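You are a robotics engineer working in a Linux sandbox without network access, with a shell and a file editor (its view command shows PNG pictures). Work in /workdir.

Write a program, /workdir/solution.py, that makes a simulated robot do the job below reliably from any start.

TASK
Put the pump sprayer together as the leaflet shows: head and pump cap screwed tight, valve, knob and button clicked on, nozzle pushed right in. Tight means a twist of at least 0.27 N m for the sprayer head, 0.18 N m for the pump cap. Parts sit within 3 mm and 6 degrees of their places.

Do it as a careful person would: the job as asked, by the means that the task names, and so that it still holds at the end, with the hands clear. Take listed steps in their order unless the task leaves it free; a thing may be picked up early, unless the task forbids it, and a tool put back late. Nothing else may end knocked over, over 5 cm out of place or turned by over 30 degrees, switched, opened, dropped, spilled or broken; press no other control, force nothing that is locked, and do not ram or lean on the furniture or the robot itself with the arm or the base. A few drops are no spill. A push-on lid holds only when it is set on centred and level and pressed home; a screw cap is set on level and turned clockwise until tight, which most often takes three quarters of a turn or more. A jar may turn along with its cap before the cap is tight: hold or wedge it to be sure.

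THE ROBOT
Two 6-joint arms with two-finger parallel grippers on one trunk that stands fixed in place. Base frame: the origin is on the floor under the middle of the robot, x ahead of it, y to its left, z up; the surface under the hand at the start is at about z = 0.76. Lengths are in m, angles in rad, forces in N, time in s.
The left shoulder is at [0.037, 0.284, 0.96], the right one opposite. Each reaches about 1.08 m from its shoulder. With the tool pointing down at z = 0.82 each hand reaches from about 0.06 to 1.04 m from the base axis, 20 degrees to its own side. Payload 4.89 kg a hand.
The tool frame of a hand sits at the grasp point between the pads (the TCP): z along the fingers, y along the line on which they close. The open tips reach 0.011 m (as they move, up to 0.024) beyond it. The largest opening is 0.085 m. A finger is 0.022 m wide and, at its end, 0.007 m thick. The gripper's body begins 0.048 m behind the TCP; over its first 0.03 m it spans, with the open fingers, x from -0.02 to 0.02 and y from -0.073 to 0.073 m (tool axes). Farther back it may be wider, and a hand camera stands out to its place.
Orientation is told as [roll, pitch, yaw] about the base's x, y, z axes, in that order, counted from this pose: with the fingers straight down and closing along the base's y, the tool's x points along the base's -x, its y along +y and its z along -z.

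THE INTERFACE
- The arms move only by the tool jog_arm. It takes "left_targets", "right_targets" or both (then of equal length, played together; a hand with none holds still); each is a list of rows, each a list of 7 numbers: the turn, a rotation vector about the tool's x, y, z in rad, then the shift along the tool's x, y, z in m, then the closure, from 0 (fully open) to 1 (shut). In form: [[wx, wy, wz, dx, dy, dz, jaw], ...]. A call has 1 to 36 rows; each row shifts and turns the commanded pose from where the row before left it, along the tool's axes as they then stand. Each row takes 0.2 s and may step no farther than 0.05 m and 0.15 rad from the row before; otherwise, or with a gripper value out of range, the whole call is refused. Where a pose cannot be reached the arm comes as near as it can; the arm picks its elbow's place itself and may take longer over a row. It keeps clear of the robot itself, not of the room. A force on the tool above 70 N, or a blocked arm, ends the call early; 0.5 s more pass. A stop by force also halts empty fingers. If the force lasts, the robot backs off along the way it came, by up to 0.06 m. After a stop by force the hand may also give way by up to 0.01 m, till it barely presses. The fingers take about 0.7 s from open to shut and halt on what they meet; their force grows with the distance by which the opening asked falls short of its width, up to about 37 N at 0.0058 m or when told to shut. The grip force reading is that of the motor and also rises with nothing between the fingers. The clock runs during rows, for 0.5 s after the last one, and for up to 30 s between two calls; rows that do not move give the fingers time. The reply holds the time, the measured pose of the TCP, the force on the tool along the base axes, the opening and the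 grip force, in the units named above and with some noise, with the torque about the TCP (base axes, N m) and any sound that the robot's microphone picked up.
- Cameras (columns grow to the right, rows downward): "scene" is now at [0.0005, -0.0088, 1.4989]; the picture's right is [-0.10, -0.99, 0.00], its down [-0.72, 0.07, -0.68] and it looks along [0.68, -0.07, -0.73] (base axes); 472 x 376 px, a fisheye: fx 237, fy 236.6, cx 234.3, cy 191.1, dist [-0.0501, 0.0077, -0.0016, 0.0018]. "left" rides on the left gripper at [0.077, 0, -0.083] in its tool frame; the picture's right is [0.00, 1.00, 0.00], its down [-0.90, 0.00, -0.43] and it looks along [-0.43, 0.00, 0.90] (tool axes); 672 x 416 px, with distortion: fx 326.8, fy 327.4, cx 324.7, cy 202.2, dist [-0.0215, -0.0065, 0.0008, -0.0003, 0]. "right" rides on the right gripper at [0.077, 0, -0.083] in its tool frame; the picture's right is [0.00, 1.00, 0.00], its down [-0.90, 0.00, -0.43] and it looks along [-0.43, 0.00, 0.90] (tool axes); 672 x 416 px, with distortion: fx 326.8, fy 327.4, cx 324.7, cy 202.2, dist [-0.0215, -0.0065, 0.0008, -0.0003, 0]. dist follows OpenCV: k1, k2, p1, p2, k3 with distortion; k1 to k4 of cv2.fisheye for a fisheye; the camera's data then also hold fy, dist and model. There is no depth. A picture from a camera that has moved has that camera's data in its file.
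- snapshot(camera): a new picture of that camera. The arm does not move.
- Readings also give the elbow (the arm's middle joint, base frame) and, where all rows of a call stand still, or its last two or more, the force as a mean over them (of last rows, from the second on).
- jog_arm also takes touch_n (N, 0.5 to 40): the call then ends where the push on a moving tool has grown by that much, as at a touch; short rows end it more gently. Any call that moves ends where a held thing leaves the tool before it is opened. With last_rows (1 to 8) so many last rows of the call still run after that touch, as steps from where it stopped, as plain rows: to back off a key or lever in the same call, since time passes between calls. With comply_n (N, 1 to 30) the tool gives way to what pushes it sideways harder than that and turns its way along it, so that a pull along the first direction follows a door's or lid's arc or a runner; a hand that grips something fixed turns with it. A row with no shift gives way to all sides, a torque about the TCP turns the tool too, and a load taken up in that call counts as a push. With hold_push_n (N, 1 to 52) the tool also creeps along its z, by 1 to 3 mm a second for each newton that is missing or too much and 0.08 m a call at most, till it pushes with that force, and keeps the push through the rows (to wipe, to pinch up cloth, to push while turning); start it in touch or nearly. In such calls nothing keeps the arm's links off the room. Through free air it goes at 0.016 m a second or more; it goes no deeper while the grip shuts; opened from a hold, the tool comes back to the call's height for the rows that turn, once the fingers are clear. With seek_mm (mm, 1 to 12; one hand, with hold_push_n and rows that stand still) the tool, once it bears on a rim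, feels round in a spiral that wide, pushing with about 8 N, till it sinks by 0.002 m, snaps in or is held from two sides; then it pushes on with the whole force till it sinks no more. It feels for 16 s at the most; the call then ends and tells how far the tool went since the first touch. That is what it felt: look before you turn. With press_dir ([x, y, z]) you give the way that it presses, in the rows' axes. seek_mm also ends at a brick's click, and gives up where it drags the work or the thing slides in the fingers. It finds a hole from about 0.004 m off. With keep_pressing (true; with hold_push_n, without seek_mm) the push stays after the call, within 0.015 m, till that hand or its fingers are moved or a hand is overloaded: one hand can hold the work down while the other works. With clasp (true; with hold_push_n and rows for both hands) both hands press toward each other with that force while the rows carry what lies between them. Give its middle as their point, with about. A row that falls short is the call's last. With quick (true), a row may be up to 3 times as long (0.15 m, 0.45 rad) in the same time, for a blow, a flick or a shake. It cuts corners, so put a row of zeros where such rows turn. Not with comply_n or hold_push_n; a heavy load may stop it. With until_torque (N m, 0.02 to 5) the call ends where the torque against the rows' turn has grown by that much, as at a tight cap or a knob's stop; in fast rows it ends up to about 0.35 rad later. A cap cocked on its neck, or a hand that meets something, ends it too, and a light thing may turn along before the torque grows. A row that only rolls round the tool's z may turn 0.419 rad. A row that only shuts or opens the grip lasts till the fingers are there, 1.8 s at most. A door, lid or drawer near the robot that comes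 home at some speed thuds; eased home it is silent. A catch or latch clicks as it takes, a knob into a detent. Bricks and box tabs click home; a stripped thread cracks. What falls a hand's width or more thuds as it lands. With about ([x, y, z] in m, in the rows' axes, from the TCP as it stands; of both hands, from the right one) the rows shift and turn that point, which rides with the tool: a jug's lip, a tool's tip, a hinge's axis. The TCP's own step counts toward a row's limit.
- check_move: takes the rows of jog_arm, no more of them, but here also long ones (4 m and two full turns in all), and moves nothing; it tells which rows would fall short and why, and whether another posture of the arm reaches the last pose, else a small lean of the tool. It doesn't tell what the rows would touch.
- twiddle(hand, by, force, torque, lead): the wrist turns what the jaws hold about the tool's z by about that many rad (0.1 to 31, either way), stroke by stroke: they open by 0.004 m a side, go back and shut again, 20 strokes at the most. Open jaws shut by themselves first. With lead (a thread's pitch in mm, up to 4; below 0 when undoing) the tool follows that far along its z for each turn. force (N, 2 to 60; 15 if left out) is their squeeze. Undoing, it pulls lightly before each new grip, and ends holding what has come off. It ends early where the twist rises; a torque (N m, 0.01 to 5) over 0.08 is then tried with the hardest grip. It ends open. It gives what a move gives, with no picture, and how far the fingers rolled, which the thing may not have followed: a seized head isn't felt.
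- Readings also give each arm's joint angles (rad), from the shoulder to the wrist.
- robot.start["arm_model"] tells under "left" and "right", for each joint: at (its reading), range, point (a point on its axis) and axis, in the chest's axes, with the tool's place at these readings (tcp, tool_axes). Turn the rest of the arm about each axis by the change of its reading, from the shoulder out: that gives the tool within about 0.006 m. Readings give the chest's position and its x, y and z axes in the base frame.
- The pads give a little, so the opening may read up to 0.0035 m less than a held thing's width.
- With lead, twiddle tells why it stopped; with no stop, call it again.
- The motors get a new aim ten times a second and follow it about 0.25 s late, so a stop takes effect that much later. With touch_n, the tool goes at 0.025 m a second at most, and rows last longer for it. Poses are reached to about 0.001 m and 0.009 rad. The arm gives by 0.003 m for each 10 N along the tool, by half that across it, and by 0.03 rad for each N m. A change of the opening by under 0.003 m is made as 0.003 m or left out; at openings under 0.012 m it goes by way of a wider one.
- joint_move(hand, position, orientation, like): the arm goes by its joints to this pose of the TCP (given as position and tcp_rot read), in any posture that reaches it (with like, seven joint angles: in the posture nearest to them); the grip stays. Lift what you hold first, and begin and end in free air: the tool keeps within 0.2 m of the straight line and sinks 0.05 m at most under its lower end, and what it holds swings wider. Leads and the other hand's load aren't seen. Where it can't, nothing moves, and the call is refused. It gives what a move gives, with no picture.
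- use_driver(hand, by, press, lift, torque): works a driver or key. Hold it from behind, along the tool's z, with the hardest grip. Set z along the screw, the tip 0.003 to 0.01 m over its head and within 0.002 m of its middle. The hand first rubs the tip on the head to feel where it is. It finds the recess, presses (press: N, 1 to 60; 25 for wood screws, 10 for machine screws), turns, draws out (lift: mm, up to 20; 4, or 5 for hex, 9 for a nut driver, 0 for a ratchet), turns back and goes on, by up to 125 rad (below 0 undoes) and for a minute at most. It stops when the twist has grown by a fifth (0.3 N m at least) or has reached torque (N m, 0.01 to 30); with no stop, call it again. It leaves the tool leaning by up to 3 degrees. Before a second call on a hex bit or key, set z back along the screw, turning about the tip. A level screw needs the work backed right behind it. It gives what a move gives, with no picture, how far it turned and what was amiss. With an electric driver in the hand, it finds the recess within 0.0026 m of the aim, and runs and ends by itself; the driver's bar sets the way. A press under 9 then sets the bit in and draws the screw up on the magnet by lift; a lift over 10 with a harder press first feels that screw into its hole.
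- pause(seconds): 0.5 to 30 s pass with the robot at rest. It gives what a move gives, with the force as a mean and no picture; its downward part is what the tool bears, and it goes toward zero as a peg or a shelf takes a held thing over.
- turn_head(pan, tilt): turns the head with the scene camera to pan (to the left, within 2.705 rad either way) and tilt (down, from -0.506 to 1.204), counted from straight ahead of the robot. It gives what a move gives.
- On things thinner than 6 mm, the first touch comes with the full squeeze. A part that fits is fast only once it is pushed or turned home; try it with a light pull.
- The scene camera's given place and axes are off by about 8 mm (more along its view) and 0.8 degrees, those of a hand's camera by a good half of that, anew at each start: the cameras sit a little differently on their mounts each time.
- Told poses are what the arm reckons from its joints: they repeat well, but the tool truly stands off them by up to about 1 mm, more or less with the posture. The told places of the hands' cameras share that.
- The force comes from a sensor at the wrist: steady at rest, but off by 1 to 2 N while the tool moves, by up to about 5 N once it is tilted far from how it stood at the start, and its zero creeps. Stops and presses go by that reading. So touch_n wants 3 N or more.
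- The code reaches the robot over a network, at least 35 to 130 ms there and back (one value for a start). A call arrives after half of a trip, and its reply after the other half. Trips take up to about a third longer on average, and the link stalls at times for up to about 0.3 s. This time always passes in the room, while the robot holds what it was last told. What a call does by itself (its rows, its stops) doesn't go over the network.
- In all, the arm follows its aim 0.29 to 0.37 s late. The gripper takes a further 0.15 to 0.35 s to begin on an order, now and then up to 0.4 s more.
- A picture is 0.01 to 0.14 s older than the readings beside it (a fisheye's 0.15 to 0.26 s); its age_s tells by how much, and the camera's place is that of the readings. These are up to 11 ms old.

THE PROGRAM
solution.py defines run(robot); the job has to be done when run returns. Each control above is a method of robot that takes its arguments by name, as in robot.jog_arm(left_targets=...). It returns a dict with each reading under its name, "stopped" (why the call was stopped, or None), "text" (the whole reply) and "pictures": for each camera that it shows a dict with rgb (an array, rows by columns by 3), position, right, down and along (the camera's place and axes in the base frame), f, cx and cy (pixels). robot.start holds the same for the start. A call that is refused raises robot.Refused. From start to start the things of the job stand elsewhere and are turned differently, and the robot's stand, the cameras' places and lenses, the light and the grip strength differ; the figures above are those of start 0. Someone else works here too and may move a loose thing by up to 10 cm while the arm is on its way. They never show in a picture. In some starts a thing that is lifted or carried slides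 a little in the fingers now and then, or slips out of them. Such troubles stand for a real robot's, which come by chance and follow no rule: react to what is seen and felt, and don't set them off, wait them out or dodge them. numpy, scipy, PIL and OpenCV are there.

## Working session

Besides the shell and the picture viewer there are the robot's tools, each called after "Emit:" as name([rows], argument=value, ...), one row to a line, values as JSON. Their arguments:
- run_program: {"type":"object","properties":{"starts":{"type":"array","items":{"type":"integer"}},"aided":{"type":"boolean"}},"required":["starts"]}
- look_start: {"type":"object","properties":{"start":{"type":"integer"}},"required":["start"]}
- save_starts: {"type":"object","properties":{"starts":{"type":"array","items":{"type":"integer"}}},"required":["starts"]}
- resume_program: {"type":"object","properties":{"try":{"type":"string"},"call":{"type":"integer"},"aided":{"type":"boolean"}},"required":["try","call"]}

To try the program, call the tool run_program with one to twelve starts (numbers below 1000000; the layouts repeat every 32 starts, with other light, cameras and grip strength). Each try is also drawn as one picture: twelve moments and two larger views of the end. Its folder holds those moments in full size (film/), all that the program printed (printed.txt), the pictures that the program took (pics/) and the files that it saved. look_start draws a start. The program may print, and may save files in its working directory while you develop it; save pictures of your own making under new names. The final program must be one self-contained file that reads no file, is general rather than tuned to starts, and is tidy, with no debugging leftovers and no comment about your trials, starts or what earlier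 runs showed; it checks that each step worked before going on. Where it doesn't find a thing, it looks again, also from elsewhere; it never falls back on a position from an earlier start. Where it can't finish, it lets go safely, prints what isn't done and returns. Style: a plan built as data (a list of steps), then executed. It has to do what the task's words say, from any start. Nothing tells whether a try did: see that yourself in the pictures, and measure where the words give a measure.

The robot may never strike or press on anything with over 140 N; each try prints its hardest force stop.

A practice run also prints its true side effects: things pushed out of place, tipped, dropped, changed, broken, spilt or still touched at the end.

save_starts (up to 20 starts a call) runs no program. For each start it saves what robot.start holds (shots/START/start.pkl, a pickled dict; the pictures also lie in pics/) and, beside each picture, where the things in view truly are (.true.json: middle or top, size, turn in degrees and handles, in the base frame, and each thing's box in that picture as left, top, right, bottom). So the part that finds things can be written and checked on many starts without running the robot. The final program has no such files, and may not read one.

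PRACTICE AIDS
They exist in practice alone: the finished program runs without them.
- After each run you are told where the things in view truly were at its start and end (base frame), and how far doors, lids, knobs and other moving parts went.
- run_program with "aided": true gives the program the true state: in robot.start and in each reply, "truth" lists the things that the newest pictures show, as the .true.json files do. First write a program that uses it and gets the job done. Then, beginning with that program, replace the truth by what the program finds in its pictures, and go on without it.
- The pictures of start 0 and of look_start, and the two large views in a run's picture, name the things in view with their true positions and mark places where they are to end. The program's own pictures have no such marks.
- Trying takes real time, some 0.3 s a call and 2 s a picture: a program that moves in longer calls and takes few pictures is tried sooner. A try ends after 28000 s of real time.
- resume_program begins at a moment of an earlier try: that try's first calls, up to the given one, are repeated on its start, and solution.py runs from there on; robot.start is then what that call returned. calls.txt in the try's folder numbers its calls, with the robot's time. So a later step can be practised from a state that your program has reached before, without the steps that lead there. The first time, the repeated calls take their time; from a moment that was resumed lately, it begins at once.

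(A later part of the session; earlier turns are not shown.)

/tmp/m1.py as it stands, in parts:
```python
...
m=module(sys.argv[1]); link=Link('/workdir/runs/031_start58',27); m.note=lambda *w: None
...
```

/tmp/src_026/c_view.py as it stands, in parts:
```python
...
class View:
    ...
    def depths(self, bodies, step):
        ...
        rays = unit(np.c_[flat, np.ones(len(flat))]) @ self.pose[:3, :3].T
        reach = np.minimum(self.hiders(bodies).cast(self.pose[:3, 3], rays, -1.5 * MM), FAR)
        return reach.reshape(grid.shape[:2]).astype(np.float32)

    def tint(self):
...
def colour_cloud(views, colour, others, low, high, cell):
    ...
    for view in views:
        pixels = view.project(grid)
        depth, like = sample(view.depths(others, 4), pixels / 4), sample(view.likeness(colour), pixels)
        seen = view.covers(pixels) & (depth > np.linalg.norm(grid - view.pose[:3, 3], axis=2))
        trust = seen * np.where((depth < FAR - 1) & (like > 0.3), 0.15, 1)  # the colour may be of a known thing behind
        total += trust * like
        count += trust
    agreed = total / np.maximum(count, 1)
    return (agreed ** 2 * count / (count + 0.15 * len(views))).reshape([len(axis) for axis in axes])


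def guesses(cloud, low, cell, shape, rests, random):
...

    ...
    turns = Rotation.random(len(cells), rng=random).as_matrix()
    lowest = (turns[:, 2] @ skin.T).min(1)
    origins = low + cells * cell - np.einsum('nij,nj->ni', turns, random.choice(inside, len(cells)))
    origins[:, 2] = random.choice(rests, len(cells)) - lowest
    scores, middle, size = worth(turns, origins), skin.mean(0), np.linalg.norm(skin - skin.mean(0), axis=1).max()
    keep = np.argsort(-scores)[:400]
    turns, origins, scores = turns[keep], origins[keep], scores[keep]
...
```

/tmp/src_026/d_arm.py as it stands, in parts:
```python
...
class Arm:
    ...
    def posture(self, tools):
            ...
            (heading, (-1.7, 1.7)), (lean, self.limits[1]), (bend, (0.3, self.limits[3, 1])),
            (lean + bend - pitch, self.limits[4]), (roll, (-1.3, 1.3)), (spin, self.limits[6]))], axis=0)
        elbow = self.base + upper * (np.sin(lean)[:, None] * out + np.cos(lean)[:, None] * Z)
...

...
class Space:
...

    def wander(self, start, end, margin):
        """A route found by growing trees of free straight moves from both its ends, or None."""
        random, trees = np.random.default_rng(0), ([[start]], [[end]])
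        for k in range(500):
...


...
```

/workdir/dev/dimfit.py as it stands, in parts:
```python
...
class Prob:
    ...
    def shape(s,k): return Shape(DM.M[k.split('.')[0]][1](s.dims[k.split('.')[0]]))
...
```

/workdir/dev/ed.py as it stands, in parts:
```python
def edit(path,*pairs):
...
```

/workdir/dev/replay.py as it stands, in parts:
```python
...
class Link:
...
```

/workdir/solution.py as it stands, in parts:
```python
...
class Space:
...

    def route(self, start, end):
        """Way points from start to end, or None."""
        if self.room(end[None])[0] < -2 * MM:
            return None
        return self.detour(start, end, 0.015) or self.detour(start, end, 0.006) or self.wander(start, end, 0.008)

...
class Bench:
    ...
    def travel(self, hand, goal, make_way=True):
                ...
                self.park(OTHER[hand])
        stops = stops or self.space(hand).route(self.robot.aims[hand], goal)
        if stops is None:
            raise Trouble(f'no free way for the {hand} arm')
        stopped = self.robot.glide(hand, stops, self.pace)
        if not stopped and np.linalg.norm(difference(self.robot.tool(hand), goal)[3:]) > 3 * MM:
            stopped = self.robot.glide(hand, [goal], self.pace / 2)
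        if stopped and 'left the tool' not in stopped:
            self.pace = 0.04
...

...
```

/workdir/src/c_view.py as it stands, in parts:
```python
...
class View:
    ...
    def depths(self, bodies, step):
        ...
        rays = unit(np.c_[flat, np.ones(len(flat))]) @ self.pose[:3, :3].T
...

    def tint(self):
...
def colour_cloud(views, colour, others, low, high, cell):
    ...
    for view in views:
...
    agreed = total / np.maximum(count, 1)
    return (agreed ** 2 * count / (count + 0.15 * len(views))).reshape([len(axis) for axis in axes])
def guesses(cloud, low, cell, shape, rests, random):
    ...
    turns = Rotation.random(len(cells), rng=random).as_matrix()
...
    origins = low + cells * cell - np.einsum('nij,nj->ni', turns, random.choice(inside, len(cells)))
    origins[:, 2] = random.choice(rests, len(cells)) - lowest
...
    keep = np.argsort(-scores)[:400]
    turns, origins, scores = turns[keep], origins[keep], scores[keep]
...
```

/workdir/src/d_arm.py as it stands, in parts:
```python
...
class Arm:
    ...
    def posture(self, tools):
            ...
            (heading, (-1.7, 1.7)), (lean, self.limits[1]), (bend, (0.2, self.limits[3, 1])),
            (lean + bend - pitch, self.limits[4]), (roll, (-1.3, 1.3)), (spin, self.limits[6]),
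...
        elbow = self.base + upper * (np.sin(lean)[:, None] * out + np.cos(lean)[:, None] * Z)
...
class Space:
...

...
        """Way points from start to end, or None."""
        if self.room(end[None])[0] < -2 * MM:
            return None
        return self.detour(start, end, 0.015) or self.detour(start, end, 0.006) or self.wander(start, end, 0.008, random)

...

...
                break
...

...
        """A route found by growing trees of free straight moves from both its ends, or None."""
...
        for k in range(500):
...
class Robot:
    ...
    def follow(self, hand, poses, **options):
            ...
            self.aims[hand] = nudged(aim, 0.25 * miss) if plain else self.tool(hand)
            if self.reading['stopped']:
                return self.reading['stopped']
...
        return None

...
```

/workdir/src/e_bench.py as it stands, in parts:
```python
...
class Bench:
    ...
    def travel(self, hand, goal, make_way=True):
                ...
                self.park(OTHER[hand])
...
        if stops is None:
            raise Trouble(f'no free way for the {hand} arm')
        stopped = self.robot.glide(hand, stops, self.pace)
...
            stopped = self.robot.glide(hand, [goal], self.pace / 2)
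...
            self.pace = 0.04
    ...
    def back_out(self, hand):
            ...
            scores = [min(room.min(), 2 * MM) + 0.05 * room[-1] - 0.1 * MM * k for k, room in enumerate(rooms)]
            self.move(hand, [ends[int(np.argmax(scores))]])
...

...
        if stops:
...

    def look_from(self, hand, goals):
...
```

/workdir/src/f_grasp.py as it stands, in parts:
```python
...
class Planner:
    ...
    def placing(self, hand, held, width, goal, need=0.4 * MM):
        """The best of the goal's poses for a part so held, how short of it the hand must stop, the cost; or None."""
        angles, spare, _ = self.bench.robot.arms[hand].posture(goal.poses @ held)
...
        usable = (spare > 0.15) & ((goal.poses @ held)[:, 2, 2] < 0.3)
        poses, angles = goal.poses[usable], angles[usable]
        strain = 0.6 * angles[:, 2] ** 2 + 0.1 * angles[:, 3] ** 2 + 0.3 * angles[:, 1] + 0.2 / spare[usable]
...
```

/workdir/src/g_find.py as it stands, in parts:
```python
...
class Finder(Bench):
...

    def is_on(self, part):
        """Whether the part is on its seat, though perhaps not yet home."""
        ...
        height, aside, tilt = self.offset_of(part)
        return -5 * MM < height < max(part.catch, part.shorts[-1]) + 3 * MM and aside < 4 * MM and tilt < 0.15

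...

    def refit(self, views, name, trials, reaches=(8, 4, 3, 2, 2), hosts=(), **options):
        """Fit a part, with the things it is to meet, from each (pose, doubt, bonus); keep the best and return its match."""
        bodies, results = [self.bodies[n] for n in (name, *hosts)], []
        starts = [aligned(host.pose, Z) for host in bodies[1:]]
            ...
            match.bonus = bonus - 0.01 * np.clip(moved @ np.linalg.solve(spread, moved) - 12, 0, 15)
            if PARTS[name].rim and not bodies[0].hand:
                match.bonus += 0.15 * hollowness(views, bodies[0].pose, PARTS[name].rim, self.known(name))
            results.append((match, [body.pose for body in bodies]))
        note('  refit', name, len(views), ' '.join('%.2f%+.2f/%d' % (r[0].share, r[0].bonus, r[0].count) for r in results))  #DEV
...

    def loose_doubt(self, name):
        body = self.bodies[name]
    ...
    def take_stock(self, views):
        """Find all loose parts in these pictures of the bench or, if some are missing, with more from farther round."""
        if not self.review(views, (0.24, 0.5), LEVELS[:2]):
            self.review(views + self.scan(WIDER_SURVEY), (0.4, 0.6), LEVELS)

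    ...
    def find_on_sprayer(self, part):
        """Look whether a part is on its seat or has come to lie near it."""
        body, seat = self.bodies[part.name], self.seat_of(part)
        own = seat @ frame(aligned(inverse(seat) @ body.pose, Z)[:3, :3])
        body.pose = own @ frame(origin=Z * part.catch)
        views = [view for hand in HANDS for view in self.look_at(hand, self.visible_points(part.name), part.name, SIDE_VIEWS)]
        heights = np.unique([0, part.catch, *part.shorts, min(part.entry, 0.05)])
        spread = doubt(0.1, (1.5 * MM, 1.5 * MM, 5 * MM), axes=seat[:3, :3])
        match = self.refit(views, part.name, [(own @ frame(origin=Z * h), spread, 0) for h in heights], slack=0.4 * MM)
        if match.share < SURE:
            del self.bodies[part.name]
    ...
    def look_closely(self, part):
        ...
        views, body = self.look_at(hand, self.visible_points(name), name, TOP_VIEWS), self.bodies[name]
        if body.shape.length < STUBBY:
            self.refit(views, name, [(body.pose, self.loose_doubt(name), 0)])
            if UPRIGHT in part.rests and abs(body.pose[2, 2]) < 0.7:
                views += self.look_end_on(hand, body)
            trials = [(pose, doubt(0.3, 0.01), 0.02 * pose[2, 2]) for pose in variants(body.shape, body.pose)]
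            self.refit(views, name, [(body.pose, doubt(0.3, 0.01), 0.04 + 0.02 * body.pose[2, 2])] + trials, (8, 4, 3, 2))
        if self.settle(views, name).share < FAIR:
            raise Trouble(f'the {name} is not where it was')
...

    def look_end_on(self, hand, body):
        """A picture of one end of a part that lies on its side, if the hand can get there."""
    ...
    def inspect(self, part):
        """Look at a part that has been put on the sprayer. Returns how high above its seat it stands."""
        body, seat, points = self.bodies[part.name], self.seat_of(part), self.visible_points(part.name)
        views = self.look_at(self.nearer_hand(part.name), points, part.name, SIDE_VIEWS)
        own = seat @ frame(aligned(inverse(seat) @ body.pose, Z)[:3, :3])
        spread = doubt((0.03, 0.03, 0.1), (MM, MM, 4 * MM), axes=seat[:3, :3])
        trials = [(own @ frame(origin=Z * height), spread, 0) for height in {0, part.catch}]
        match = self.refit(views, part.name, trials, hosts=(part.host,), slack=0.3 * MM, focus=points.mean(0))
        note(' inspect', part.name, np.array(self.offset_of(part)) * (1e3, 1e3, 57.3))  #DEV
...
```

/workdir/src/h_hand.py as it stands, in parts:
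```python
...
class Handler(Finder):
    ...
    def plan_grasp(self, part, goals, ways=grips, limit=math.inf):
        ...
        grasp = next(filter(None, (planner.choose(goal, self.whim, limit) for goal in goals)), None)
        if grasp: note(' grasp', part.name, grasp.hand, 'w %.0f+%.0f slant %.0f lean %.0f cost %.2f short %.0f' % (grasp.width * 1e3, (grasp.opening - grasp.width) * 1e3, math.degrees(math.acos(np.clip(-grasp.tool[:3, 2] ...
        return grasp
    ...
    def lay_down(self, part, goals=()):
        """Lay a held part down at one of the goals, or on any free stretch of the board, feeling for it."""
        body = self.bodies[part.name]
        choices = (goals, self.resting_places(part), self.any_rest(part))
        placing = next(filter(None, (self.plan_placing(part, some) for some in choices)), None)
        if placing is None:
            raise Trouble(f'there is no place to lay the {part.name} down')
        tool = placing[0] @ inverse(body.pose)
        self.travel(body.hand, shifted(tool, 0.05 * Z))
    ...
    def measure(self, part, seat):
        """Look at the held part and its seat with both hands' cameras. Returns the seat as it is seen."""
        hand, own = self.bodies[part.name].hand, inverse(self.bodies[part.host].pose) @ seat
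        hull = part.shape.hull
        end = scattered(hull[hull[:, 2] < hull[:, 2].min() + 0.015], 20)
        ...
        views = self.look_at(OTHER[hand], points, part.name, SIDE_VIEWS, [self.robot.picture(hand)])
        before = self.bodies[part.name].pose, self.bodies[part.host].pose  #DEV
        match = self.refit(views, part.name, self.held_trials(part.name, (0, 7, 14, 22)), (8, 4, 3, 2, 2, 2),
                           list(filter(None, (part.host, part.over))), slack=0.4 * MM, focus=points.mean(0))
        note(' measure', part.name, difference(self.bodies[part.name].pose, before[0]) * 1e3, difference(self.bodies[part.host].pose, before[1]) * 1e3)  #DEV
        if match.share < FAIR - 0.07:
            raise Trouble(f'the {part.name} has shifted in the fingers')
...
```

```bash
cd /workdir; cat > /tmp/e.py <<'E'
import sys; sys.path.insert(0,'dev')
from ed import edit
edit('src/c_view.py',
('''        pixels = view.project(grid)
        depth, like = sample(view.depths(others, 4), pixels / 4), sample(view.likeness(colour), pixels)
        seen = view.covers(pixels) & (depth > np.linalg.norm(grid - view.pose[:3, 3], axis=2))
        trust = seen * np.where((depth < FAR - 1) & (like > 0.3), 0.15, 1)  # the colour may be of a known thing behind
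        total += trust * like
        count += trust
''','''        depths = view.depths(others, 4)
        for slab in np.array_split(np.arange(len(grid)), 12):
            pixels = view.project(grid[slab])
            depth, like = sample(depths, pixels / 4), sample(view.likeness(colour), pixels)
            seen = view.covers(pixels) & (depth > np.linalg.norm(grid[slab] - view.pose[:3, 3], axis=2))
            trust = seen * np.where((depth < FAR - 1) & (like > 0.3), 0.15, 1)  # the colour may be of a thing behind
            total[slab] += trust * like
            count[slab] += trust
'''),
('''    lowest = (turns[:, 2] @ skin.T).min(1)
''','''    batches = np.array_split(np.arange(len(cells)), 20)
    lowest = np.concatenate([(turns[batch, 2] @ skin.T).min(1) for batch in batches])
'''),
('''    scores, middle, size = worth(turns, origins), skin.mean(0), np.linalg.norm(skin - skin.mean(0), axis=1).max()
''','''    scores = np.concatenate([worth(turns[batch], origins[batch]) for batch in batches])
    middle, size = skin.mean(0), np.linalg.norm(skin - skin.mean(0), axis=1).max()
'''),
('''        reach = np.minimum(self.hiders(bodies).cast(self.pose[:3, 3], rays, -1.5 * MM), FAR)
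        return reach.reshape(grid.shape[:2]).astype(np.float32)
''','''        hiders = self.hiders(bodies)
        reach = np.concatenate([hiders.cast(self.pose[:3, 3], some, -1.5 * MM) for some in np.array_split(rays, 8)])
        return np.minimum(reach, FAR).reshape(grid.shape[:2]).astype(np.float32)
'''))
edit('src/d_arm.py',
('''(roll, (-1.3, 1.3)), (spin, self.limits[6]))], axis=0)''','''(roll, (-1.3, 1.3)), (spin, self.limits[6]),
            (np.sin(lean) * np.abs(np.sin(heading)), (-0.4, 2)))], axis=0)  # the last keeps the elbow off the trunk'''),
('''    def route(self, start, end):
        """Way points from start to end, or None."""''','''    def route(self, start, end, random):
        """Way points from start to end, or None."""'''),
('self.wander(start, end, 0.008)','self.wander(start, end, 0.008, random)'),
('''    def wander(self, start, end, margin):''','''    def wriggle(self, start, random):
        """Short steps that lead out of a tight place, each to where there is more room."""
        stops, room = [start], self.room(start[None])[0]
        for _ in range(25):
            if room > 0.016:
                break
            steps = random.normal(size=(48, 6))
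            steps = np.c_[0.04 * steps[:, :3], 5 * MM * unit(steps[:, 3:])]
            tools = np.array([nudged(stops[-1], step) for step in steps])
            rooms = self.room(tools)
            if rooms.max() > room:
                stops, room = stops + [tools[rooms.argmax()]], rooms.max()
        return stops[1:]

    def wander(self, start, end, margin, random):'''),
('random, trees = np.random.default_rng(0), ([[start]], [[end]])','trees = [[start]], [[end]]'),
('''            if self.reading['stopped']:
                return self.reading['stopped']
''','''            if self.reading['stopped']:
                return self.reading['stopped']
            if first + 36 < len(poses) and (np.linalg.norm(miss[3:]) > 0.01 or np.linalg.norm(miss[:3]) > 0.05):
                return 'it fell short'
'''))
edit('src/e_bench.py',
('''        stops = stops or self.space(hand).route(self.robot.aims[hand], goal)
        if stops is None:
''','''        stops = stops or self.space(hand).route(self.robot.aims[hand], goal, self.random)
        if stops is None and self.wriggle_out(hand):
            stops = self.space(hand).route(self.robot.aims[hand], goal, self.random)
        if stops is None:
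'''),
('if not stopped and np.linalg.norm(difference(self.robot.tool(hand), goal)[3:]) > 3 * MM:','if not stopped and 3 * MM < np.linalg.norm(difference(self.robot.tool(hand), goal)[3:]) < 0.02:'),
('''        if stopped and 'left the tool' not in stopped:''','''        if stopped and 'force' in stopped:'''),
('''            self.move(hand, [ends[int(np.argmax(scores))]])
''','''            self.move(hand, [ends[int(np.argmax(scores))]])
            if space.room(self.robot.aims[hand][None])[0] < 8 * MM:
                self.wriggle_out(hand)

    def wriggle_out(self, hand):
        """Feel the way to where the hand has more room, and tell whether there was such a way."""
        stops = self.space(hand).wriggle(self.robot.aims[hand], self.random)
        if stops:
            self.robot.follow(hand, stops, touch_n=8)
        return bool(stops)
'''))
edit('src/f_grasp.py',
('''        usable = (spare > 0.15) & ((goal.poses @ held)[:, 2, 2] < 0.3)
''','''        for retreat in place(z=-55), frame(origin=held[:3, :3].T @ (goal.way @ goal.poses[0, :3, :3]) * (goal.entry + 0.03)):
            spare = np.minimum(spare, self.bench.robot.arms[hand].posture(goal.poses @ held @ retreat)[1] + 0.05)
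        usable = (spare > 0.15) & ((goal.poses @ held)[:, 2, 2] < 0.3)
'''))
E
python /tmp/e.py; grep -n "route(" src/*.py | cut -c1-160; grep -h -o "stopped in row [0-9]* ([a-z]* hand): [a-z ]*" runs/03*/log.txt runs/027*/log.txt | sed 's/.*hand): //' | sort | uniq -c
```

```text
src/d_arm.py:119:    def route(self, start, end, random):
src/e_bench.py:108:        stops = stops or self.space(hand).route(self.robot.aims[hand], goal, self.random)
src/e_bench.py:110:            stops = self.space(hand).route(self.robot.aims[hand], goal, self.random)
src/i_job.py:23:            if space.room(robot.arms[hand].between(before, tool)).min() > 2 * MM and space.route(robot.aims[hand], before):
      2 it sank and bears again
      1 the force on the tool change
    191 the force on the tool changed
    113 the force on the tool changed 
     41 the force on the tool changed by as much as was asked
     44 the force on the tool passed its limit at 
     17 the held thing left the tool
```

```bash
cd /workdir; cat > /tmp/e.py <<'E'
import sys; sys.path.insert(0,'dev')
from ed import edit
edit('src/f_grasp.py',
('''        angles, spare, _ = self.bench.robot.arms[hand].posture(goal.poses @ held)
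        for retreat in place(z=-55), frame(origin=held[:3, :3].T @ (goal.way @ goal.poses[0, :3, :3]) * (goal.entry + 0.03)):
            spare = np.minimum(spare, self.bench.robot.arms[hand].posture(goal.poses @ held @ retreat)[1] + 0.05)
        usable = (spare > 0.15) & ((goal.poses @ held)[:, 2, 2] < 0.3)
''','''        arm, tools = self.bench.robot.arms[hand], goal.poses @ held
        angles, spare, _ = arm.posture(tools)
        usable = (spare > 0.15) & (tools[:, 2, 2] < 0.3) & (arm.posture(tools @ place(z=-55))[1] > 0.1)
'''))
edit('src/i_job.py',
('''            if space.room(robot.arms[hand].between(before, tool)).min() > 2 * MM and space.route(robot.aims[hand], before):
''','''            if (space.room(robot.arms[hand].between(before, tool)).min() > 2 * MM
                    and space.route(robot.aims[hand], before, self.random)):
'''))
edit('src/h_hand.py',
("math.acos(-grasp.tool[2, 2])","math.acos(np.clip(-grasp.tool[2, 2], -1, 1))"),
('''        hand, own = self.bodies[part.name].hand, inverse(self.bodies[part.host].pose) @ seat
''','''        hand, own = self.bodies[part.name].hand, inverse(self.bodies[part.host].pose) @ seat
'''),
('''        before = self.bodies[part.name].pose, self.bodies[part.host].pose  #DEV
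''','''        self.follow_board(views)
        before = self.bodies[part.name].pose, self.bodies[part.host].pose  #DEV
'''),
('if match.share < FAIR - 0.07:','if match.share < FAIR:'))
edit('src/g_find.py',
('and aside < 4 * MM and tilt < 0.15','and aside < 8 * MM and tilt < 0.15'),
('''hosts=(), **options):
        """Fit a part, with the things it is to meet, from each (pose, doubt, bonus); keep the best and return its match."""
''','''hosts=(), merit=None, **options):
        """Fit a part, with the things it is to meet, from each (pose, doubt, bonus); keep the best and return its match.

        `merit` gives a further bonus for the fitted pose and its match.
        """
'''),
('''            if PARTS[name].rim and not bodies[0].hand:
                match.bonus += 0.15 * hollowness(views, bodies[0].pose, PARTS[name].rim, self.known(name))
''','''            match.bonus += merit(bodies[0].pose, match) if merit else 0
'''),
('''    def loose_doubt(self, name):''','''    def follow_board(self, views):
        """If the pictures show that the board has been pushed along the table, move all that is on it likewise."""
        names, before = ('board', 'tank', *self.mounted), self.bodies['board'].pose
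        whole = Body(Shape([solid for body in map(self.bodies.get, names)
                            for solid in body.shape.at(inverse(before) @ body.pose)]), before)
        still = fit(views, [(whole, doubt(0.002, 0.5 * MM))], self.known(*names), (3, 2), 0.4 * MM)[0]
        note('  refit board %.2f/%d' % (still.share, still.count))  #DEV
        if still.share < SURE and still.count > 100:
            sliding = doubt((0.001, 0.001, 0.03), (0.015, 0.015, 0.3 * MM))
            moved = fit(views, [(whole, sliding)], self.known(*names), (30, 20, 12, 6, 3, 2), 0.4 * MM)[0]
            note(' board %.2f %.2f' % (still.share, moved.share), difference(whole.pose, before) * 1e3)  #DEV
            if moved.share > max(SURE, still.share + 0.15):
                for name, body in self.bodies.items():
                    if not body.hand and name not in ('room', 'leaflet'):
                        body.pose = whole.pose @ inverse(before) @ body.pose

    def loose_doubt(self, name):'''),
('''        """Find all loose parts in these pictures of the bench or, if some are missing, with more from farther round."""
''','''        """Find all loose parts in these pictures of the bench or, if some are missing, with more from farther round."""
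        self.follow_board(views)
'''),
('''        body, seat = self.bodies[part.name], self.seat_of(part)
        own = seat @ frame(aligned(inverse(seat) @ body.pose, Z)[:3, :3])
        body.pose = own @ frame(origin=Z * part.catch)
        views = [view for hand in HANDS for view in self.look_at(hand, self.visible_points(part.name), part.name, SIDE_VIEWS)]
        heights = np.unique([0, part.catch, *part.shorts, min(part.entry, 0.05)])
        spread = doubt(0.1, (1.5 * MM, 1.5 * MM, 5 * MM), axes=seat[:3, :3])
        match = self.refit(views, part.name, [(own @ frame(origin=Z * h), spread, 0) for h in heights], slack=0.4 * MM)
''','''        self.bodies[part.name].pose = self.seated(part, part.catch)
        views = [view for hand in HANDS for view in self.look_at(hand, self.visible_points(part.name), part.name, SIDE_VIEWS)]
        self.follow_board(views)
        heights = np.unique([0, part.catch, *part.shorts, min(part.entry, 0.05)])
        spread = doubt(0.1, (1.5 * MM, 1.5 * MM, 5 * MM), axes=self.seat_of(part)[:3, :3])
        match = self.refit(views, part.name, [(self.seated(part, h), spread, 0) for h in heights], slack=0.4 * MM)
'''),
('''    def is_on(self, part):''','''    def seated(self, part, height):
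        """The pose of a part that stands so high on its seat, turned about that as it is now."""
        seat = self.seat_of(part)
        return seat @ frame(aligned(inverse(seat) @ self.pose_of(part.name), Z)[:3, :3], Z * height)

    def is_on(self, part):'''),
('''        if body.shape.length < STUBBY:
            self.refit(views, name, [(body.pose, self.loose_doubt(name), 0)])
''','''        self.follow_board(views)
        if body.shape.length < STUBBY:
            self.refit(views, name, [(body.pose, self.loose_doubt(name), 0)])
'''),
('''            trials = [(pose, doubt(0.3, 0.01), 0.02 * pose[2, 2]) for pose in variants(body.shape, body.pose)]
            self.refit(views, name, [(body.pose, doubt(0.3, 0.01), 0.04 + 0.02 * body.pose[2, 2])] + trials, (8, 4, 3, 2))
''','''            self.tell_ends(views, part)
'''),
('''    def look_end_on(''','''    def tell_ends(self, views, part):
        """Choose among the ways in which a stubby part may lie: the one that explains most edges, and the hole."""
        body, others = self.bodies[part.name], self.known(part.name)

        def merit(pose, match):
            return 0.4 * math.log(match.count + 5) + (0.15 * hollowness(views, pose, part.rim, others) if part.rim else 0)

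        trials = [(pose, doubt(0.3, 0.01), 0) for pose in variants(body.shape, body.pose)]
        self.refit(views, part.name, [(body.pose, doubt(0.3, 0.01), 0.02)] + trials, (8, 4, 3, 2), merit=merit)

    def look_end_on('''),
('''        body, seat, points = self.bodies[part.name], self.seat_of(part), self.visible_points(part.name)
        views = self.look_at(self.nearer_hand(part.name), points, part.name, SIDE_VIEWS)
        own = seat @ frame(aligned(inverse(seat) @ body.pose, Z)[:3, :3])
        spread = doubt((0.03, 0.03, 0.1), (MM, MM, 4 * MM), axes=seat[:3, :3])
        trials = [(own @ frame(origin=Z * height), spread, 0) for height in {0, part.catch}]
''','''        hand, points = self.nearer_hand(part.name), self.visible_points(part.name)
        views = self.look_at(hand, points, part.name, SIDE_VIEWS)
        views = self.look_at(OTHER[hand], points, part.name, SIDE_VIEWS, views, 2 - len(views))
        self.follow_board(views)
        spread = doubt((0.03, 0.03, 0.1), (MM, MM, 4 * MM), axes=self.seat_of(part)[:3, :3])
        trials = [(self.seated(part, height), spread, 0) for height in {0, part.catch}]
'''))
edit('src/i_job.py',
('''        body = self.bodies[part.name]
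        height = min(self.offset_of(part)[0], part.catch)
        self.release(part)
        seat = self.seat_of(part)
        body.pose = seat @ frame(aligned(inverse(seat) @ body.pose, Z)[:3, :3], Z * max(height, 0))
''','''        height = np.clip(self.offset_of(part)[0], 0, part.catch)
        self.release(part)
        self.bodies[part.name].pose = self.seated(part, height)
'''))
E
python /tmp/e.py; python dev/build.py dev /tmp/new.py; timeout 300 python /tmp/m1.py /tmp/new.py
cat > dev/t_board.py <<'E'
"""t_board.py folder upto: the new follow_board and tell_ends on the pictures of a recorded try"""
import sys; sys.path.insert(0,'/workdir/dev')
from replay import *
import copy, time
d='/workdir/runs/'+sys.argv[1]
new=module('/tmp/new.py'); m=module(d+'/solution.py'); link=Link(d,int(sys.argv[2])); m.note=lambda *w: None
out=[]; new.note=lambda *w: out.append(w)
plain=m.Finder.refit; seen=set(); line=[]
def refit(self,views,name,trials,*a,**k):
    if len(views)>=2 and link.n not in seen and 'slack' in k or len(views)>=2 and len(trials)>=9 and not self.bodies[name].hand or link.n not in seen and len(views)==2:
        seen.add(link.n); j=copy.copy(self); j.__class__=new.Job; j.bodies={n:new.Body(b.shape,b.pose,b.colour,b.hand,b.gripped) for n,b in self.bodies.items()}
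        del out[:]
        if len(trials)>=9 and not self.bodies[name].hand:
            j.tell_ends(views,new.PARTS[name]); print(f'[{link.n} {name} {j.bodies[name].pose[2,2]:.1f} {" ".join("%.2f"%(eval(x.split("/")[0])-2) for x in out[0][3].split()[:3])}]',end=' ')
        else:
            t=time.process_time(); j.follow_board(views); print(link.n,name[:3],out[0][0][14:],*(out[1] if len(out)>1 else ()),end=', ')
    return plain(self,views,name,trials,*a,**k)
m.Finder.refit=refit
try: m.plain_run(link)
except Stop: pass
print()
E
(timeout 500 python dev/t_board.py 031_start55 270 > /tmp/a.txt 2>&1 & timeout 500 python dev/t_board.py 031_start62 700 > /tmp/b.txt 2>&1; wait); cat /tmp/a.txt /tmp/b.txt
```

```text
{'find_board': [24.0, 0.0], 'fit': [19.0, 65.0], 'colour_cloud': [55.0, 16.0], 'guesses': [28.0, 4.0]} 1.252177 303.744
30 cap 0.86/519, [30 cap 1.0 1.04 1.02 0.82] 32 cap 0.85/546, 43 cap 0.77/514, [46 cap -0.0 1.17 0.71 0.80] 50 kno 0.84/296, [50 knob 1.0 1.35 1.32 1.06] 52 kno 0.85/332, 63 kno 0.88/197, [65 knob 0.0 1.65 1.09 0.97] 67 kno 0.85/425, 79 but 0.85/555, [79 button 1.0 0.98 0.96 0.73] 81 but 0.87/1383, 94 but 0.82/160, [96 button 0.0 1.07 0.78 0.64] 101 val 0.87/549, [101 valve 0.0 0.05 0.07 0.00] 150 val 0.88/633, [150 valve -0.0 0.90 0.54 0.41] 155 cap 0.74/383, [158 cap -0.0 1.12 0.64 0.77] 162 kno 0.81/211, [162 knob -1.0 1.23 1.21 1.42] 166 but 0.73/311, [168 button 0.0 1.35 0.95 0.76] 173 val 0.89/639, [173 valve -0.0 0.89 0.51 0.40] 175 val 0.89/877, 187 val 0.87/964, 200 val 0.84/1247, 209 val 0.86/1088, 214 hea 0.77/517, 216 hea 0.78/652, 227 hea 0.40/707  board 0.40 0.68 [-1.   3.3 -2.9 -2.2 10.8  0.8], 229 hea 0.38/844  board 0.38 0.68 [-1.   3.6 -2.5 -2.1 10.5  1. ], 241 hea 0.35/1146  board 0.35 0.83 [-1.5  2.3 -1.2 -2.4  8.5 -0.1],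 252 hea 0.42/560  board 0.42 0.75 [ 3.  -0.2  0.4 -1.6  7.5  0. ], screw the head tight: the head is not on its seat
261 hea 0.49/1356  board 0.49 0.76 [ 2.6  1.5 -2.1 -1.2  8.1 -0. ], 266 hea 0.57/939, 269 hea 0.53/1462  board 0.53 0.76 [ 2.4  4.3  2.2 -1.5  7.4 -0.2], 
30 cap 0.73/590, [30 cap 1.0 0.89 0.87 0.73] 32 cap 0.74/955, 43 cap 0.79/333, [45 cap -0.0 1.21 0.80 0.84] 47 cap 0.82/764, 58 kno 0.80/206, [58 knob 1.0 1.32 1.30 1.12] 60 kno 0.82/300, 71 kno 0.79/295, [73 knob -0.0 1.60 1.05 0.93] 75 kno 0.84/538, 87 but 0.86/682, [87 button 1.0 0.94 0.92 0.68] 90 but 0.83/948, 101 but 0.84/1429, [103 button -0.0 1.34 0.88 0.73] 106 but 0.85/2411, 118 val 0.86/1016, [118 valve 0.0 0.82 0.57 0.38] 121 val 0.83/1469, 177 val 0.79/1053, [177 valve -1.0 0.90 0.74 0.88] 181 cap 0.78/568, [181 cap -1.0 1.10 0.98 1.08] 185 kno 0.85/186, [185 knob -1.0 1.20 1.18 1.41] 190 but 0.73/900, [190 button -1.0 0.95 0.93 1.07] 195 val 0.87/380, [195 valve -1.0 0.88 0.74 0.86] 198 val 0.79/862, 209 val 0.86/392, [209 valve 0.0 0.96 0.71 0.51] 211 val 0.85/537, 223 val 0.86/1123, 235 val 0.82/1456, 239 hea 0.77/301, 241 hea 0.76/397, 252 hea 0.83/395, 254 hea 0.82/595, 266 hea 0.83/2075, 274 hea 0.84/1018, 335 hea 0.84/823, 340 bar 0.88/637, 342 bar 0.88/761, 354 bar 0.84/917, 362 bar 0.82/755, 367 rod 0.87/800, 369 rod 0.87/1194, 381 rod 0.82/1413, 390 rod 0.79/848, 395 cap 0.80/265, [395 cap -1.0 0.92 0.90 1.07] screw the pump cap tight: the cap has moved
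423 cap 0.79/536, [423 cap -1.0 1.06 0.85 1.04] 425 cap 0.78/650, 436 cap 0.81/385, [438 cap -0.0 1.26 0.80 0.84] 440 cap 0.82/771, 452 cap 0.74/1044, 461 cap 0.83/851, 512 cap 0.83/950, 516 kno 0.89/194, [516 knob -1.0 1.46 0.80 1.44] 518 kno 0.88/248, 529 kno 0.84/299, [531 knob 0.0 1.57 1.03 0.74] 533 kno 0.86/577, 545 kno 0.81/677, 557 kno 0.83/466, 562 but 0.81/1358, [562 button -1.0 1.06 0.91 1.04] 565 but 0.78/1770, 577 but 0.90/250, [579 button -0.0 1.30 0.94 0.80] 581 but 0.91/509, 593 but 0.80/1590, 605 but 0.83/1090, 609 noz 0.86/1077, 611 noz 0.86/1477, 623 noz 0.94/191, 625 noz 0.91/296, 637 noz 0.84/1567, 651 noz 0.81/1154, 
```

```bash
cd /workdir; ls; wc -l src/*; cat dev/build.py; free -m; nproc
```

```text
dev
pics
runs
shots
solution.py
src
src_old
start0
      0 src/__pycache__
    289 src/a_geom.py
    111 src/b_models.py
    358 src/c_view.py
    251 src/d_arm.py
    233 src/e_bench.py
    241 src/f_grasp.py
    257 src/g_find.py
    248 src/h_hand.py
    279 src/i_job.py
   2267 total
"""build.py final|dev : write /workdir/solution.py"""
import glob,re,sys
dev=sys.argv[1]=='dev'
out=['"""Puts the pump sprayer together, step by step as its leaflet shows.\n\nThe parts are found by fitting their shapes to the edges in the hand cameras\' pictures. Each step of PLAN\nfetches a part, lines it up with its seat, fastens it and checks it; after a trouble it is looked for again.\n"""\n']
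for f in sorted(glob.glob('/workdir/src/[a-z]_*.py')):
    s=open(f).read()
    s=re.sub(r'^from [a-z]_\w+ import \*\n','',s)
    if not dev: s=''.join(l for l in s.splitlines(True) if not l.rstrip().endswith('#DEV'))
    out.append(s)
s=re.sub(r'\n{4,}','\n\n\n',''.join(out))
import os
if os.environ.get('EXTRA'): s+='\n\n'+open(os.environ['EXTRA']).read()
if dev: s+='\n\n'+open('/workdir/dev/hook.py').read()
open(sys.argv[2] if len(sys.argv)>2 else '/workdir/solution.py','w').write(s)
               total        used        free      shared  buff/cache   available
Mem:            3984         343        3497          13         371        3640
Swap:              0           0           0
2wc: src/__pycache__: Is a directory
```

```bash
cd /workdir; cat src/i_job.py
```

```text
from h_hand import *


# ---------------------------------------------------------------- the steps

ATTEMPTS = 9
HOME = 2 * MM       # a part that stands no higher above its seat is home
GRIP_PUSH = 27      # the push in N that a part bears before it slides between the pads


class Job(Handler):
    """Fastens the parts, and recovers from what goes wrong."""

    def steady(self, hand):
        """Hold the sprayer by the end of its handle, if this hand can get there."""
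        robot, opening = self.robot, 0.042
        grip = self.bodies['head'].pose @ place(y=-75, z=8)
        tools = np.array([grip @ frame(level(QUARTER, -lean) @ turn(Z * spin)) @ frame(origin=-Z * tip_of(0.022))
                          for lean in (0, 0.3, 0.6) for spin in (0, math.pi)])
        space = self.space(hand, opening)
        for tool in tools[space.room(tools) > 2 * MM]:
            before = tool @ place(z=-60)
            if (space.room(robot.arms[hand].between(before, tool)).min() > 2 * MM
                    and space.route(robot.aims[hand], before, self.random)):
                robot.order_gap(hand, opening)
                self.travel(hand, before)
                self.steadying = hand
                if self.move(hand, [tool], touch_n=6):
                    raise Trouble('the fingers met something on the way to the handle')
                robot.open_to(hand, 0)
                note(' steady', hand, robot.gap(hand), robot.force(hand))  #DEV
                return

    def stop_steadying(self):
        hand, self.steadying = self.steadying, None
        if hand:
            self.robot.open_to(hand, 0.042)
            self.back_out(hand)

    def let_go_on_seat(self, part):
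        """Release a part that has been set on; it sinks as far as it goes by its weight."""
        height = np.clip(self.offset_of(part)[0], 0, part.catch)
        self.release(part)
        self.bodies[part.name].pose = self.seated(part, height)
        self.stop_steadying()

    def push_until_click(self, hand, way, forces):
        """Push harder and harder, and tell whether a click was heard."""
        start = self.robot.tool(hand)[:3, 3]
        for force in forces:
            if self.clicked() or (self.robot.tool(hand)[:3, 3] - start) @ way > 0.01:
                break
            self.robot.push(hand, way, force)
            note(' push %.0f' % force, (self.robot.tool(hand)[:3, 3] - start) * 1e3, self.robot.force(hand), self.robot.sounds)  #DEV
        return self.clicked()

    def clicked(self):
        return any('snap' in sound or 'click' in sound for sound in self.robot.sounds)

    def press(self, part, force):
        """Press on a part's top with the tips of the shut fingers."""
        robot, pose = self.robot, self.bodies[part.name].pose
        seat, top = self.seat_of(part), part.shape.hull[:, 2].max()
        way, spot, height = -seat[:3, 2], apply(pose, Z * top), self.offset_of(part)[0]
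        tools = np.array([frame(seat[:3, :3], spot) @ around @ frame(level(0, lean) @ turn(Z * spin), 2 * MM * Z)
                          @ frame(origin=-Z * tip_of(0))
                          for lean in (0, 0.3, 0.5) for around in ALL_ROUND for spin in (0, math.pi)[:1 + bool(lean)]])
        hand = self.nearer_hand(part.name)
        for hand in hand, OTHER[hand]:
            space = self.space(hand, 0, (part.name,), alone=True)
            room = np.minimum(space.room(tools), space.room(frame(origin=way * (height + 4 * MM)) @ tools))
            angles = robot.arms[hand].posture(tools)[0]
            costs = 6 * (1 - tools[:, :3, 2] @ way) + 0.05 * np.sum(angles[:, 1:] ** 2, 1) + 2 * MM / np.maximum(room, 1e-6)
            if room[costs.argmin()] > 0.5 * MM:
                break
        else:
            raise Trouble(f'there is no room to press the {part.name}')
        tool = tools[costs.argmin()]
        robot.order_gap(hand, 0)
        self.travel(hand, shifted(tool, -0.03 * way))
        if way[2] > -0.7:
            self.steady(OTHER[hand])
        self.move(hand, [shifted(tool, -3 * MM * way), shifted(tool, (height + 3 * MM) * way)], touch_n=5)
        if way[2] < -0.7 or self.steadying:
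            self.push_until_click(hand, way, np.linspace(0, force, 6)[2:])
        self.move(hand, [shifted(tool, -0.03 * way)])
        self.stop_steadying()

    def push_home(self, part, force, clicks=False):
        """Push a part home: in the grip as far as that holds, then with the finger tips."""
        hand = self.bodies[part.name].hand
        if hand:
            way = -self.seat_of(part)[:3, 2]
            if clicks:
                self.push_until_click(hand, way, np.linspace(12, GRIP_PUSH, 4))
            elif self.steadying:
                self.robot.push(hand, way, force)
            self.let_go_on_seat(part)
        if not self.is_home(part) or clicks and not self.clicked():
            self.press(part, force)
            if not self.is_home(part):
                raise Trouble(f'the {part.name} is not home')

    def is_home(self, part):
        return self.inspect(part) < (1.5 * HOME if self.clicked() else HOME)

    def grip_from_above(self, part, hand):
        """Grip a part on the sprayer's axis, with as much turn left in the wrist as can be. Returns the torque's zero."""
        robot, zone = self.robot, part.zones[0]
        axis, pose = self.seat_of(part), self.bodies[part.name].pose
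        centred = aligned(shifted(pose, (axis - pose)[:3, 3] * (1, 1, 0)), Z)
        turns = ALL_ROUND if part.start_yaw is None else spun(np.radians([65, 90, 115, -65, -90, -115]))
        tools = centred @ turns @ frame(DOWN, Z * ((zone.low + 3) * MM + tip_of(zone.width * MM)))
        lefts = [robot.wrist_left(hand, tool) for tool in tools]
        tool = tools[int(np.argmax([left if left < 2 * WRIST_RANGE else -1 for left in lefts]))]
        robot.order_gap(hand, zone.width * MM + 0.018)
        self.park(OTHER[hand])
        self.travel(hand, shifted(tool, 0.045 * Z))
        if self.move(hand, [tool], touch_n=6):
            raise Trouble(f'the fingers met something on the way to the {part.name}')
        zero = self.mean_twist(hand)
        robot.open_to(hand, 0)
        if abs(robot.gap(hand) - zone.width * MM) > 3.5 * MM:
            robot.open_to(hand, zone.width * MM + 0.018)
            raise Trouble(f'the fingers did not close on the {part.name}')
        self.bodies[part.name].pose = centred
        return zero

    def mean_twist(self, hand):
        twists = [self.robot.twist(hand)]
        self.robot.follow(hand, [self.robot.aims[hand]])
        return np.mean(twists + [self.robot.twist(hand)])

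    def turn_part(self, part, hand, angle, pitch, **options):
        """Turn the gripped part clockwise. Returns how far it went, and why it was stopped."""
        robot, body, rows = self.robot, self.bodies[part.name], min(36, math.ceil(angle / 0.09))
        before, sink = robot.tool(hand), pitch / (2 * math.pi)
        steps = np.linspace(0, angle, rows + 1)[1:]
        stopped = robot.follow(hand, [robot.aims[hand] @ frame(turn(Z * a), Z * a * sink * (not options)) for a in steps], **options)
        turned = difference(before, robot.tool(hand))[2]
        body.pose = body.pose @ frame(turn(-Z * turned), -Z * turned * sink)
        return turned, stopped

    def screw_tight(self, part, pitch, turns, torque, least):
        """Screw a part down in long strokes, then in small steps until the twist reaches the torque."""
        if self.bodies[part.name].hand:
            self.let_go_on_seat(part)
        robot, hand, fresh = self.robot, self.nearer_hand(part.host), self.inspect(part) > 0.7 * part.catch
        run_down, twists = 2 * math.pi * turns - 0.9 if fresh else 0, [0.0]
        tight = lambda: twists[-1] >= torque or len(twists) > 6 and min(twists[-6:]) > 1.2 * least
        for _ in range(10):
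            zero = self.grip_from_above(part, hand)
            for _ in range(80):
                left = robot.wrist_left(hand, robot.tool(hand))
                if tight() or left < 0.1:
                    break
                if run_down > 0.1:
                    turned, stopped = self.turn_part(part, hand, min(run_down, left, 2.9), pitch, hold_push_n=5, until_torque=0.17)
                    run_down = 0 if stopped else run_down - turned
                    note(' wind %.0f' % math.degrees(turned), 'z %.1f' % (robot.tool(hand)[2, 3] * 1e3), '%.2f' % (robot.twist(hand) - zero), robot.force(hand), stopped)  #DEV
                else:
                    self.turn_part(part, hand, 0.1 if twists[-1] < 0.11 else 0.035, pitch)
                    twists.append(self.mean_twist(hand) - zero)
            note(' twists', np.round(twists[1:], 2).tolist(), robot.force(hand), robot.sounds)  #DEV
            robot.open_to(hand, part.zones[0].width * MM + 0.018)
            self.move(hand, [shifted(robot.aims[hand], 0.045 * Z)])
            if tight():
                break
        if self.inspect(part) > HOME or not tight():
            raise Trouble(f'the {part.name} is not screwed tight')

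    def recover(self, part):
        """After a trouble: keep the part if it is still well held, else free the hands and find it again."""
        self.whim = min(self.whim + 0.25, 1)
        for name, body in list(self.bodies.items()):
            if body.hand:
                self.robot.open_to(body.hand, 0)
                if self.robot.gap(body.hand) < 3 * MM:
                    body.hand, body.pose = None, self.pose_of(name)
                    continue
                if name == part.name and self.see_in_hand(name) and self.has_caught(part):
                    return self.let_go_on_seat(part)
                self.draw_back(PARTS[name])
                self.stop_steadying()
                if (name == part.name and self.whim < 0.6 and self.is_well_held(part)
                        and self.plan_placing(part, self.seatings(part))):
                    return
                self.lay_down(PARTS[name])
                if name == part.name:
                    return
        self.clear_hands()
        self.find(part)

    def has_caught(self, part):
        """Whether a held part is so far on its seat that pulling it would lift the sprayer."""
        height, aside, tilt = self.offset_of(part)
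        return part.catch and -5 * MM < height < min(part.entry - MM, part.catch + 6 * MM) and aside < 4 * MM and tilt < 0.15

    def clear_hands(self):
        self.stop_steadying()
        for hand in HANDS:
            if self.is_free(hand):
                self.back_out(hand)

    def put_on(self, part, steadied):
        """Fetch a part, unless it is in a hand, and set it on its seat."""
        if not self.bodies[part.name].hand:
            self.fetch(part)
        seat, short = self.bring(part)
        if steadied:
            self.steady(OTHER[self.bodies[part.name].hand])
        self.robot.sounds.clear()
        self.set_on(part, seat, short)

    def carry_out(self, step):
        part, self.whim = PARTS[step.part], 0.0
        self.robot.sounds.clear()
        for attempt in range(ATTEMPTS):
            try:
                if attempt or part.name not in self.bodies:
                    self.recover(part)
                if not self.is_on(part):
                    self.put_on(part, step.steadied)
                step.fasten(self, part, **step.settings)
                self.mounted.add(part.name)
                return
            except Trouble as trouble:
                print(f'{step.text}: {trouble}')
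                note('TROUBLE', part.name, trouble, '|', self.robot.reading['stopped'], self.robot.sounds)  #DEV
        raise Trouble(f'gave up after {ATTEMPTS} attempts')

    def finish(self):
        """Lay down what is still held, and take both hands away."""
        for name, body in list(self.bodies.items()):
            if body.hand:
                self.draw_back(PARTS[name])
                self.lay_down(PARTS[name])
        self.clear_hands()
        for hand in HANDS:
            self.park(hand)


@dataclass
class Step:
    """One picture of the leaflet: a part is fetched, set on its seat and fastened."""
    text: str
    part: str
    fasten: object
    settings: dict
    steadied: bool = False  # whether the other hand holds the sprayer meanwhile


PLAN = [
    Step('click the valve on', 'valve', Job.push_home, dict(force=52, clicks=True)),
    Step('screw the head tight', 'head', Job.screw_tight, dict(pitch=4 * MM, turns=1.95, torque=0.40, least=0.27)),
    Step('put the barrel in', 'barrel', Job.push_home, dict(force=15)),
    Step('put the rod in', 'rod', Job.push_home, dict(force=15)),
    Step('screw the pump cap tight', 'cap', Job.screw_tight, dict(pitch=3 * MM, turns=2, torque=0.30, least=0.18)),
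    Step('click the knob on', 'knob', Job.push_home, dict(force=52, clicks=True)),
    Step('click the button on', 'button', Job.push_home, dict(force=52, clicks=True)),
    Step('push the nozzle right in', 'nozzle', Job.push_home, dict(force=10), steadied=True),
]


def run(robot):
    job, left = Job(Robot(robot)), list(PLAN)
    try:
        job.take_stock(job.survey())
        for step in PLAN:
            note('=====', step.text, job)  #DEV
            job.carry_out(step)
            left.remove(step)
    except Trouble as trouble:
        print(f'Stopped: {trouble}')
    try:
        job.finish()
    except Trouble as trouble:
        print(f'The hands are not clear: {trouble}')
    print('Not done: ' + '; '.join(step.text for step in left) if left else 'The sprayer is put together.')
```

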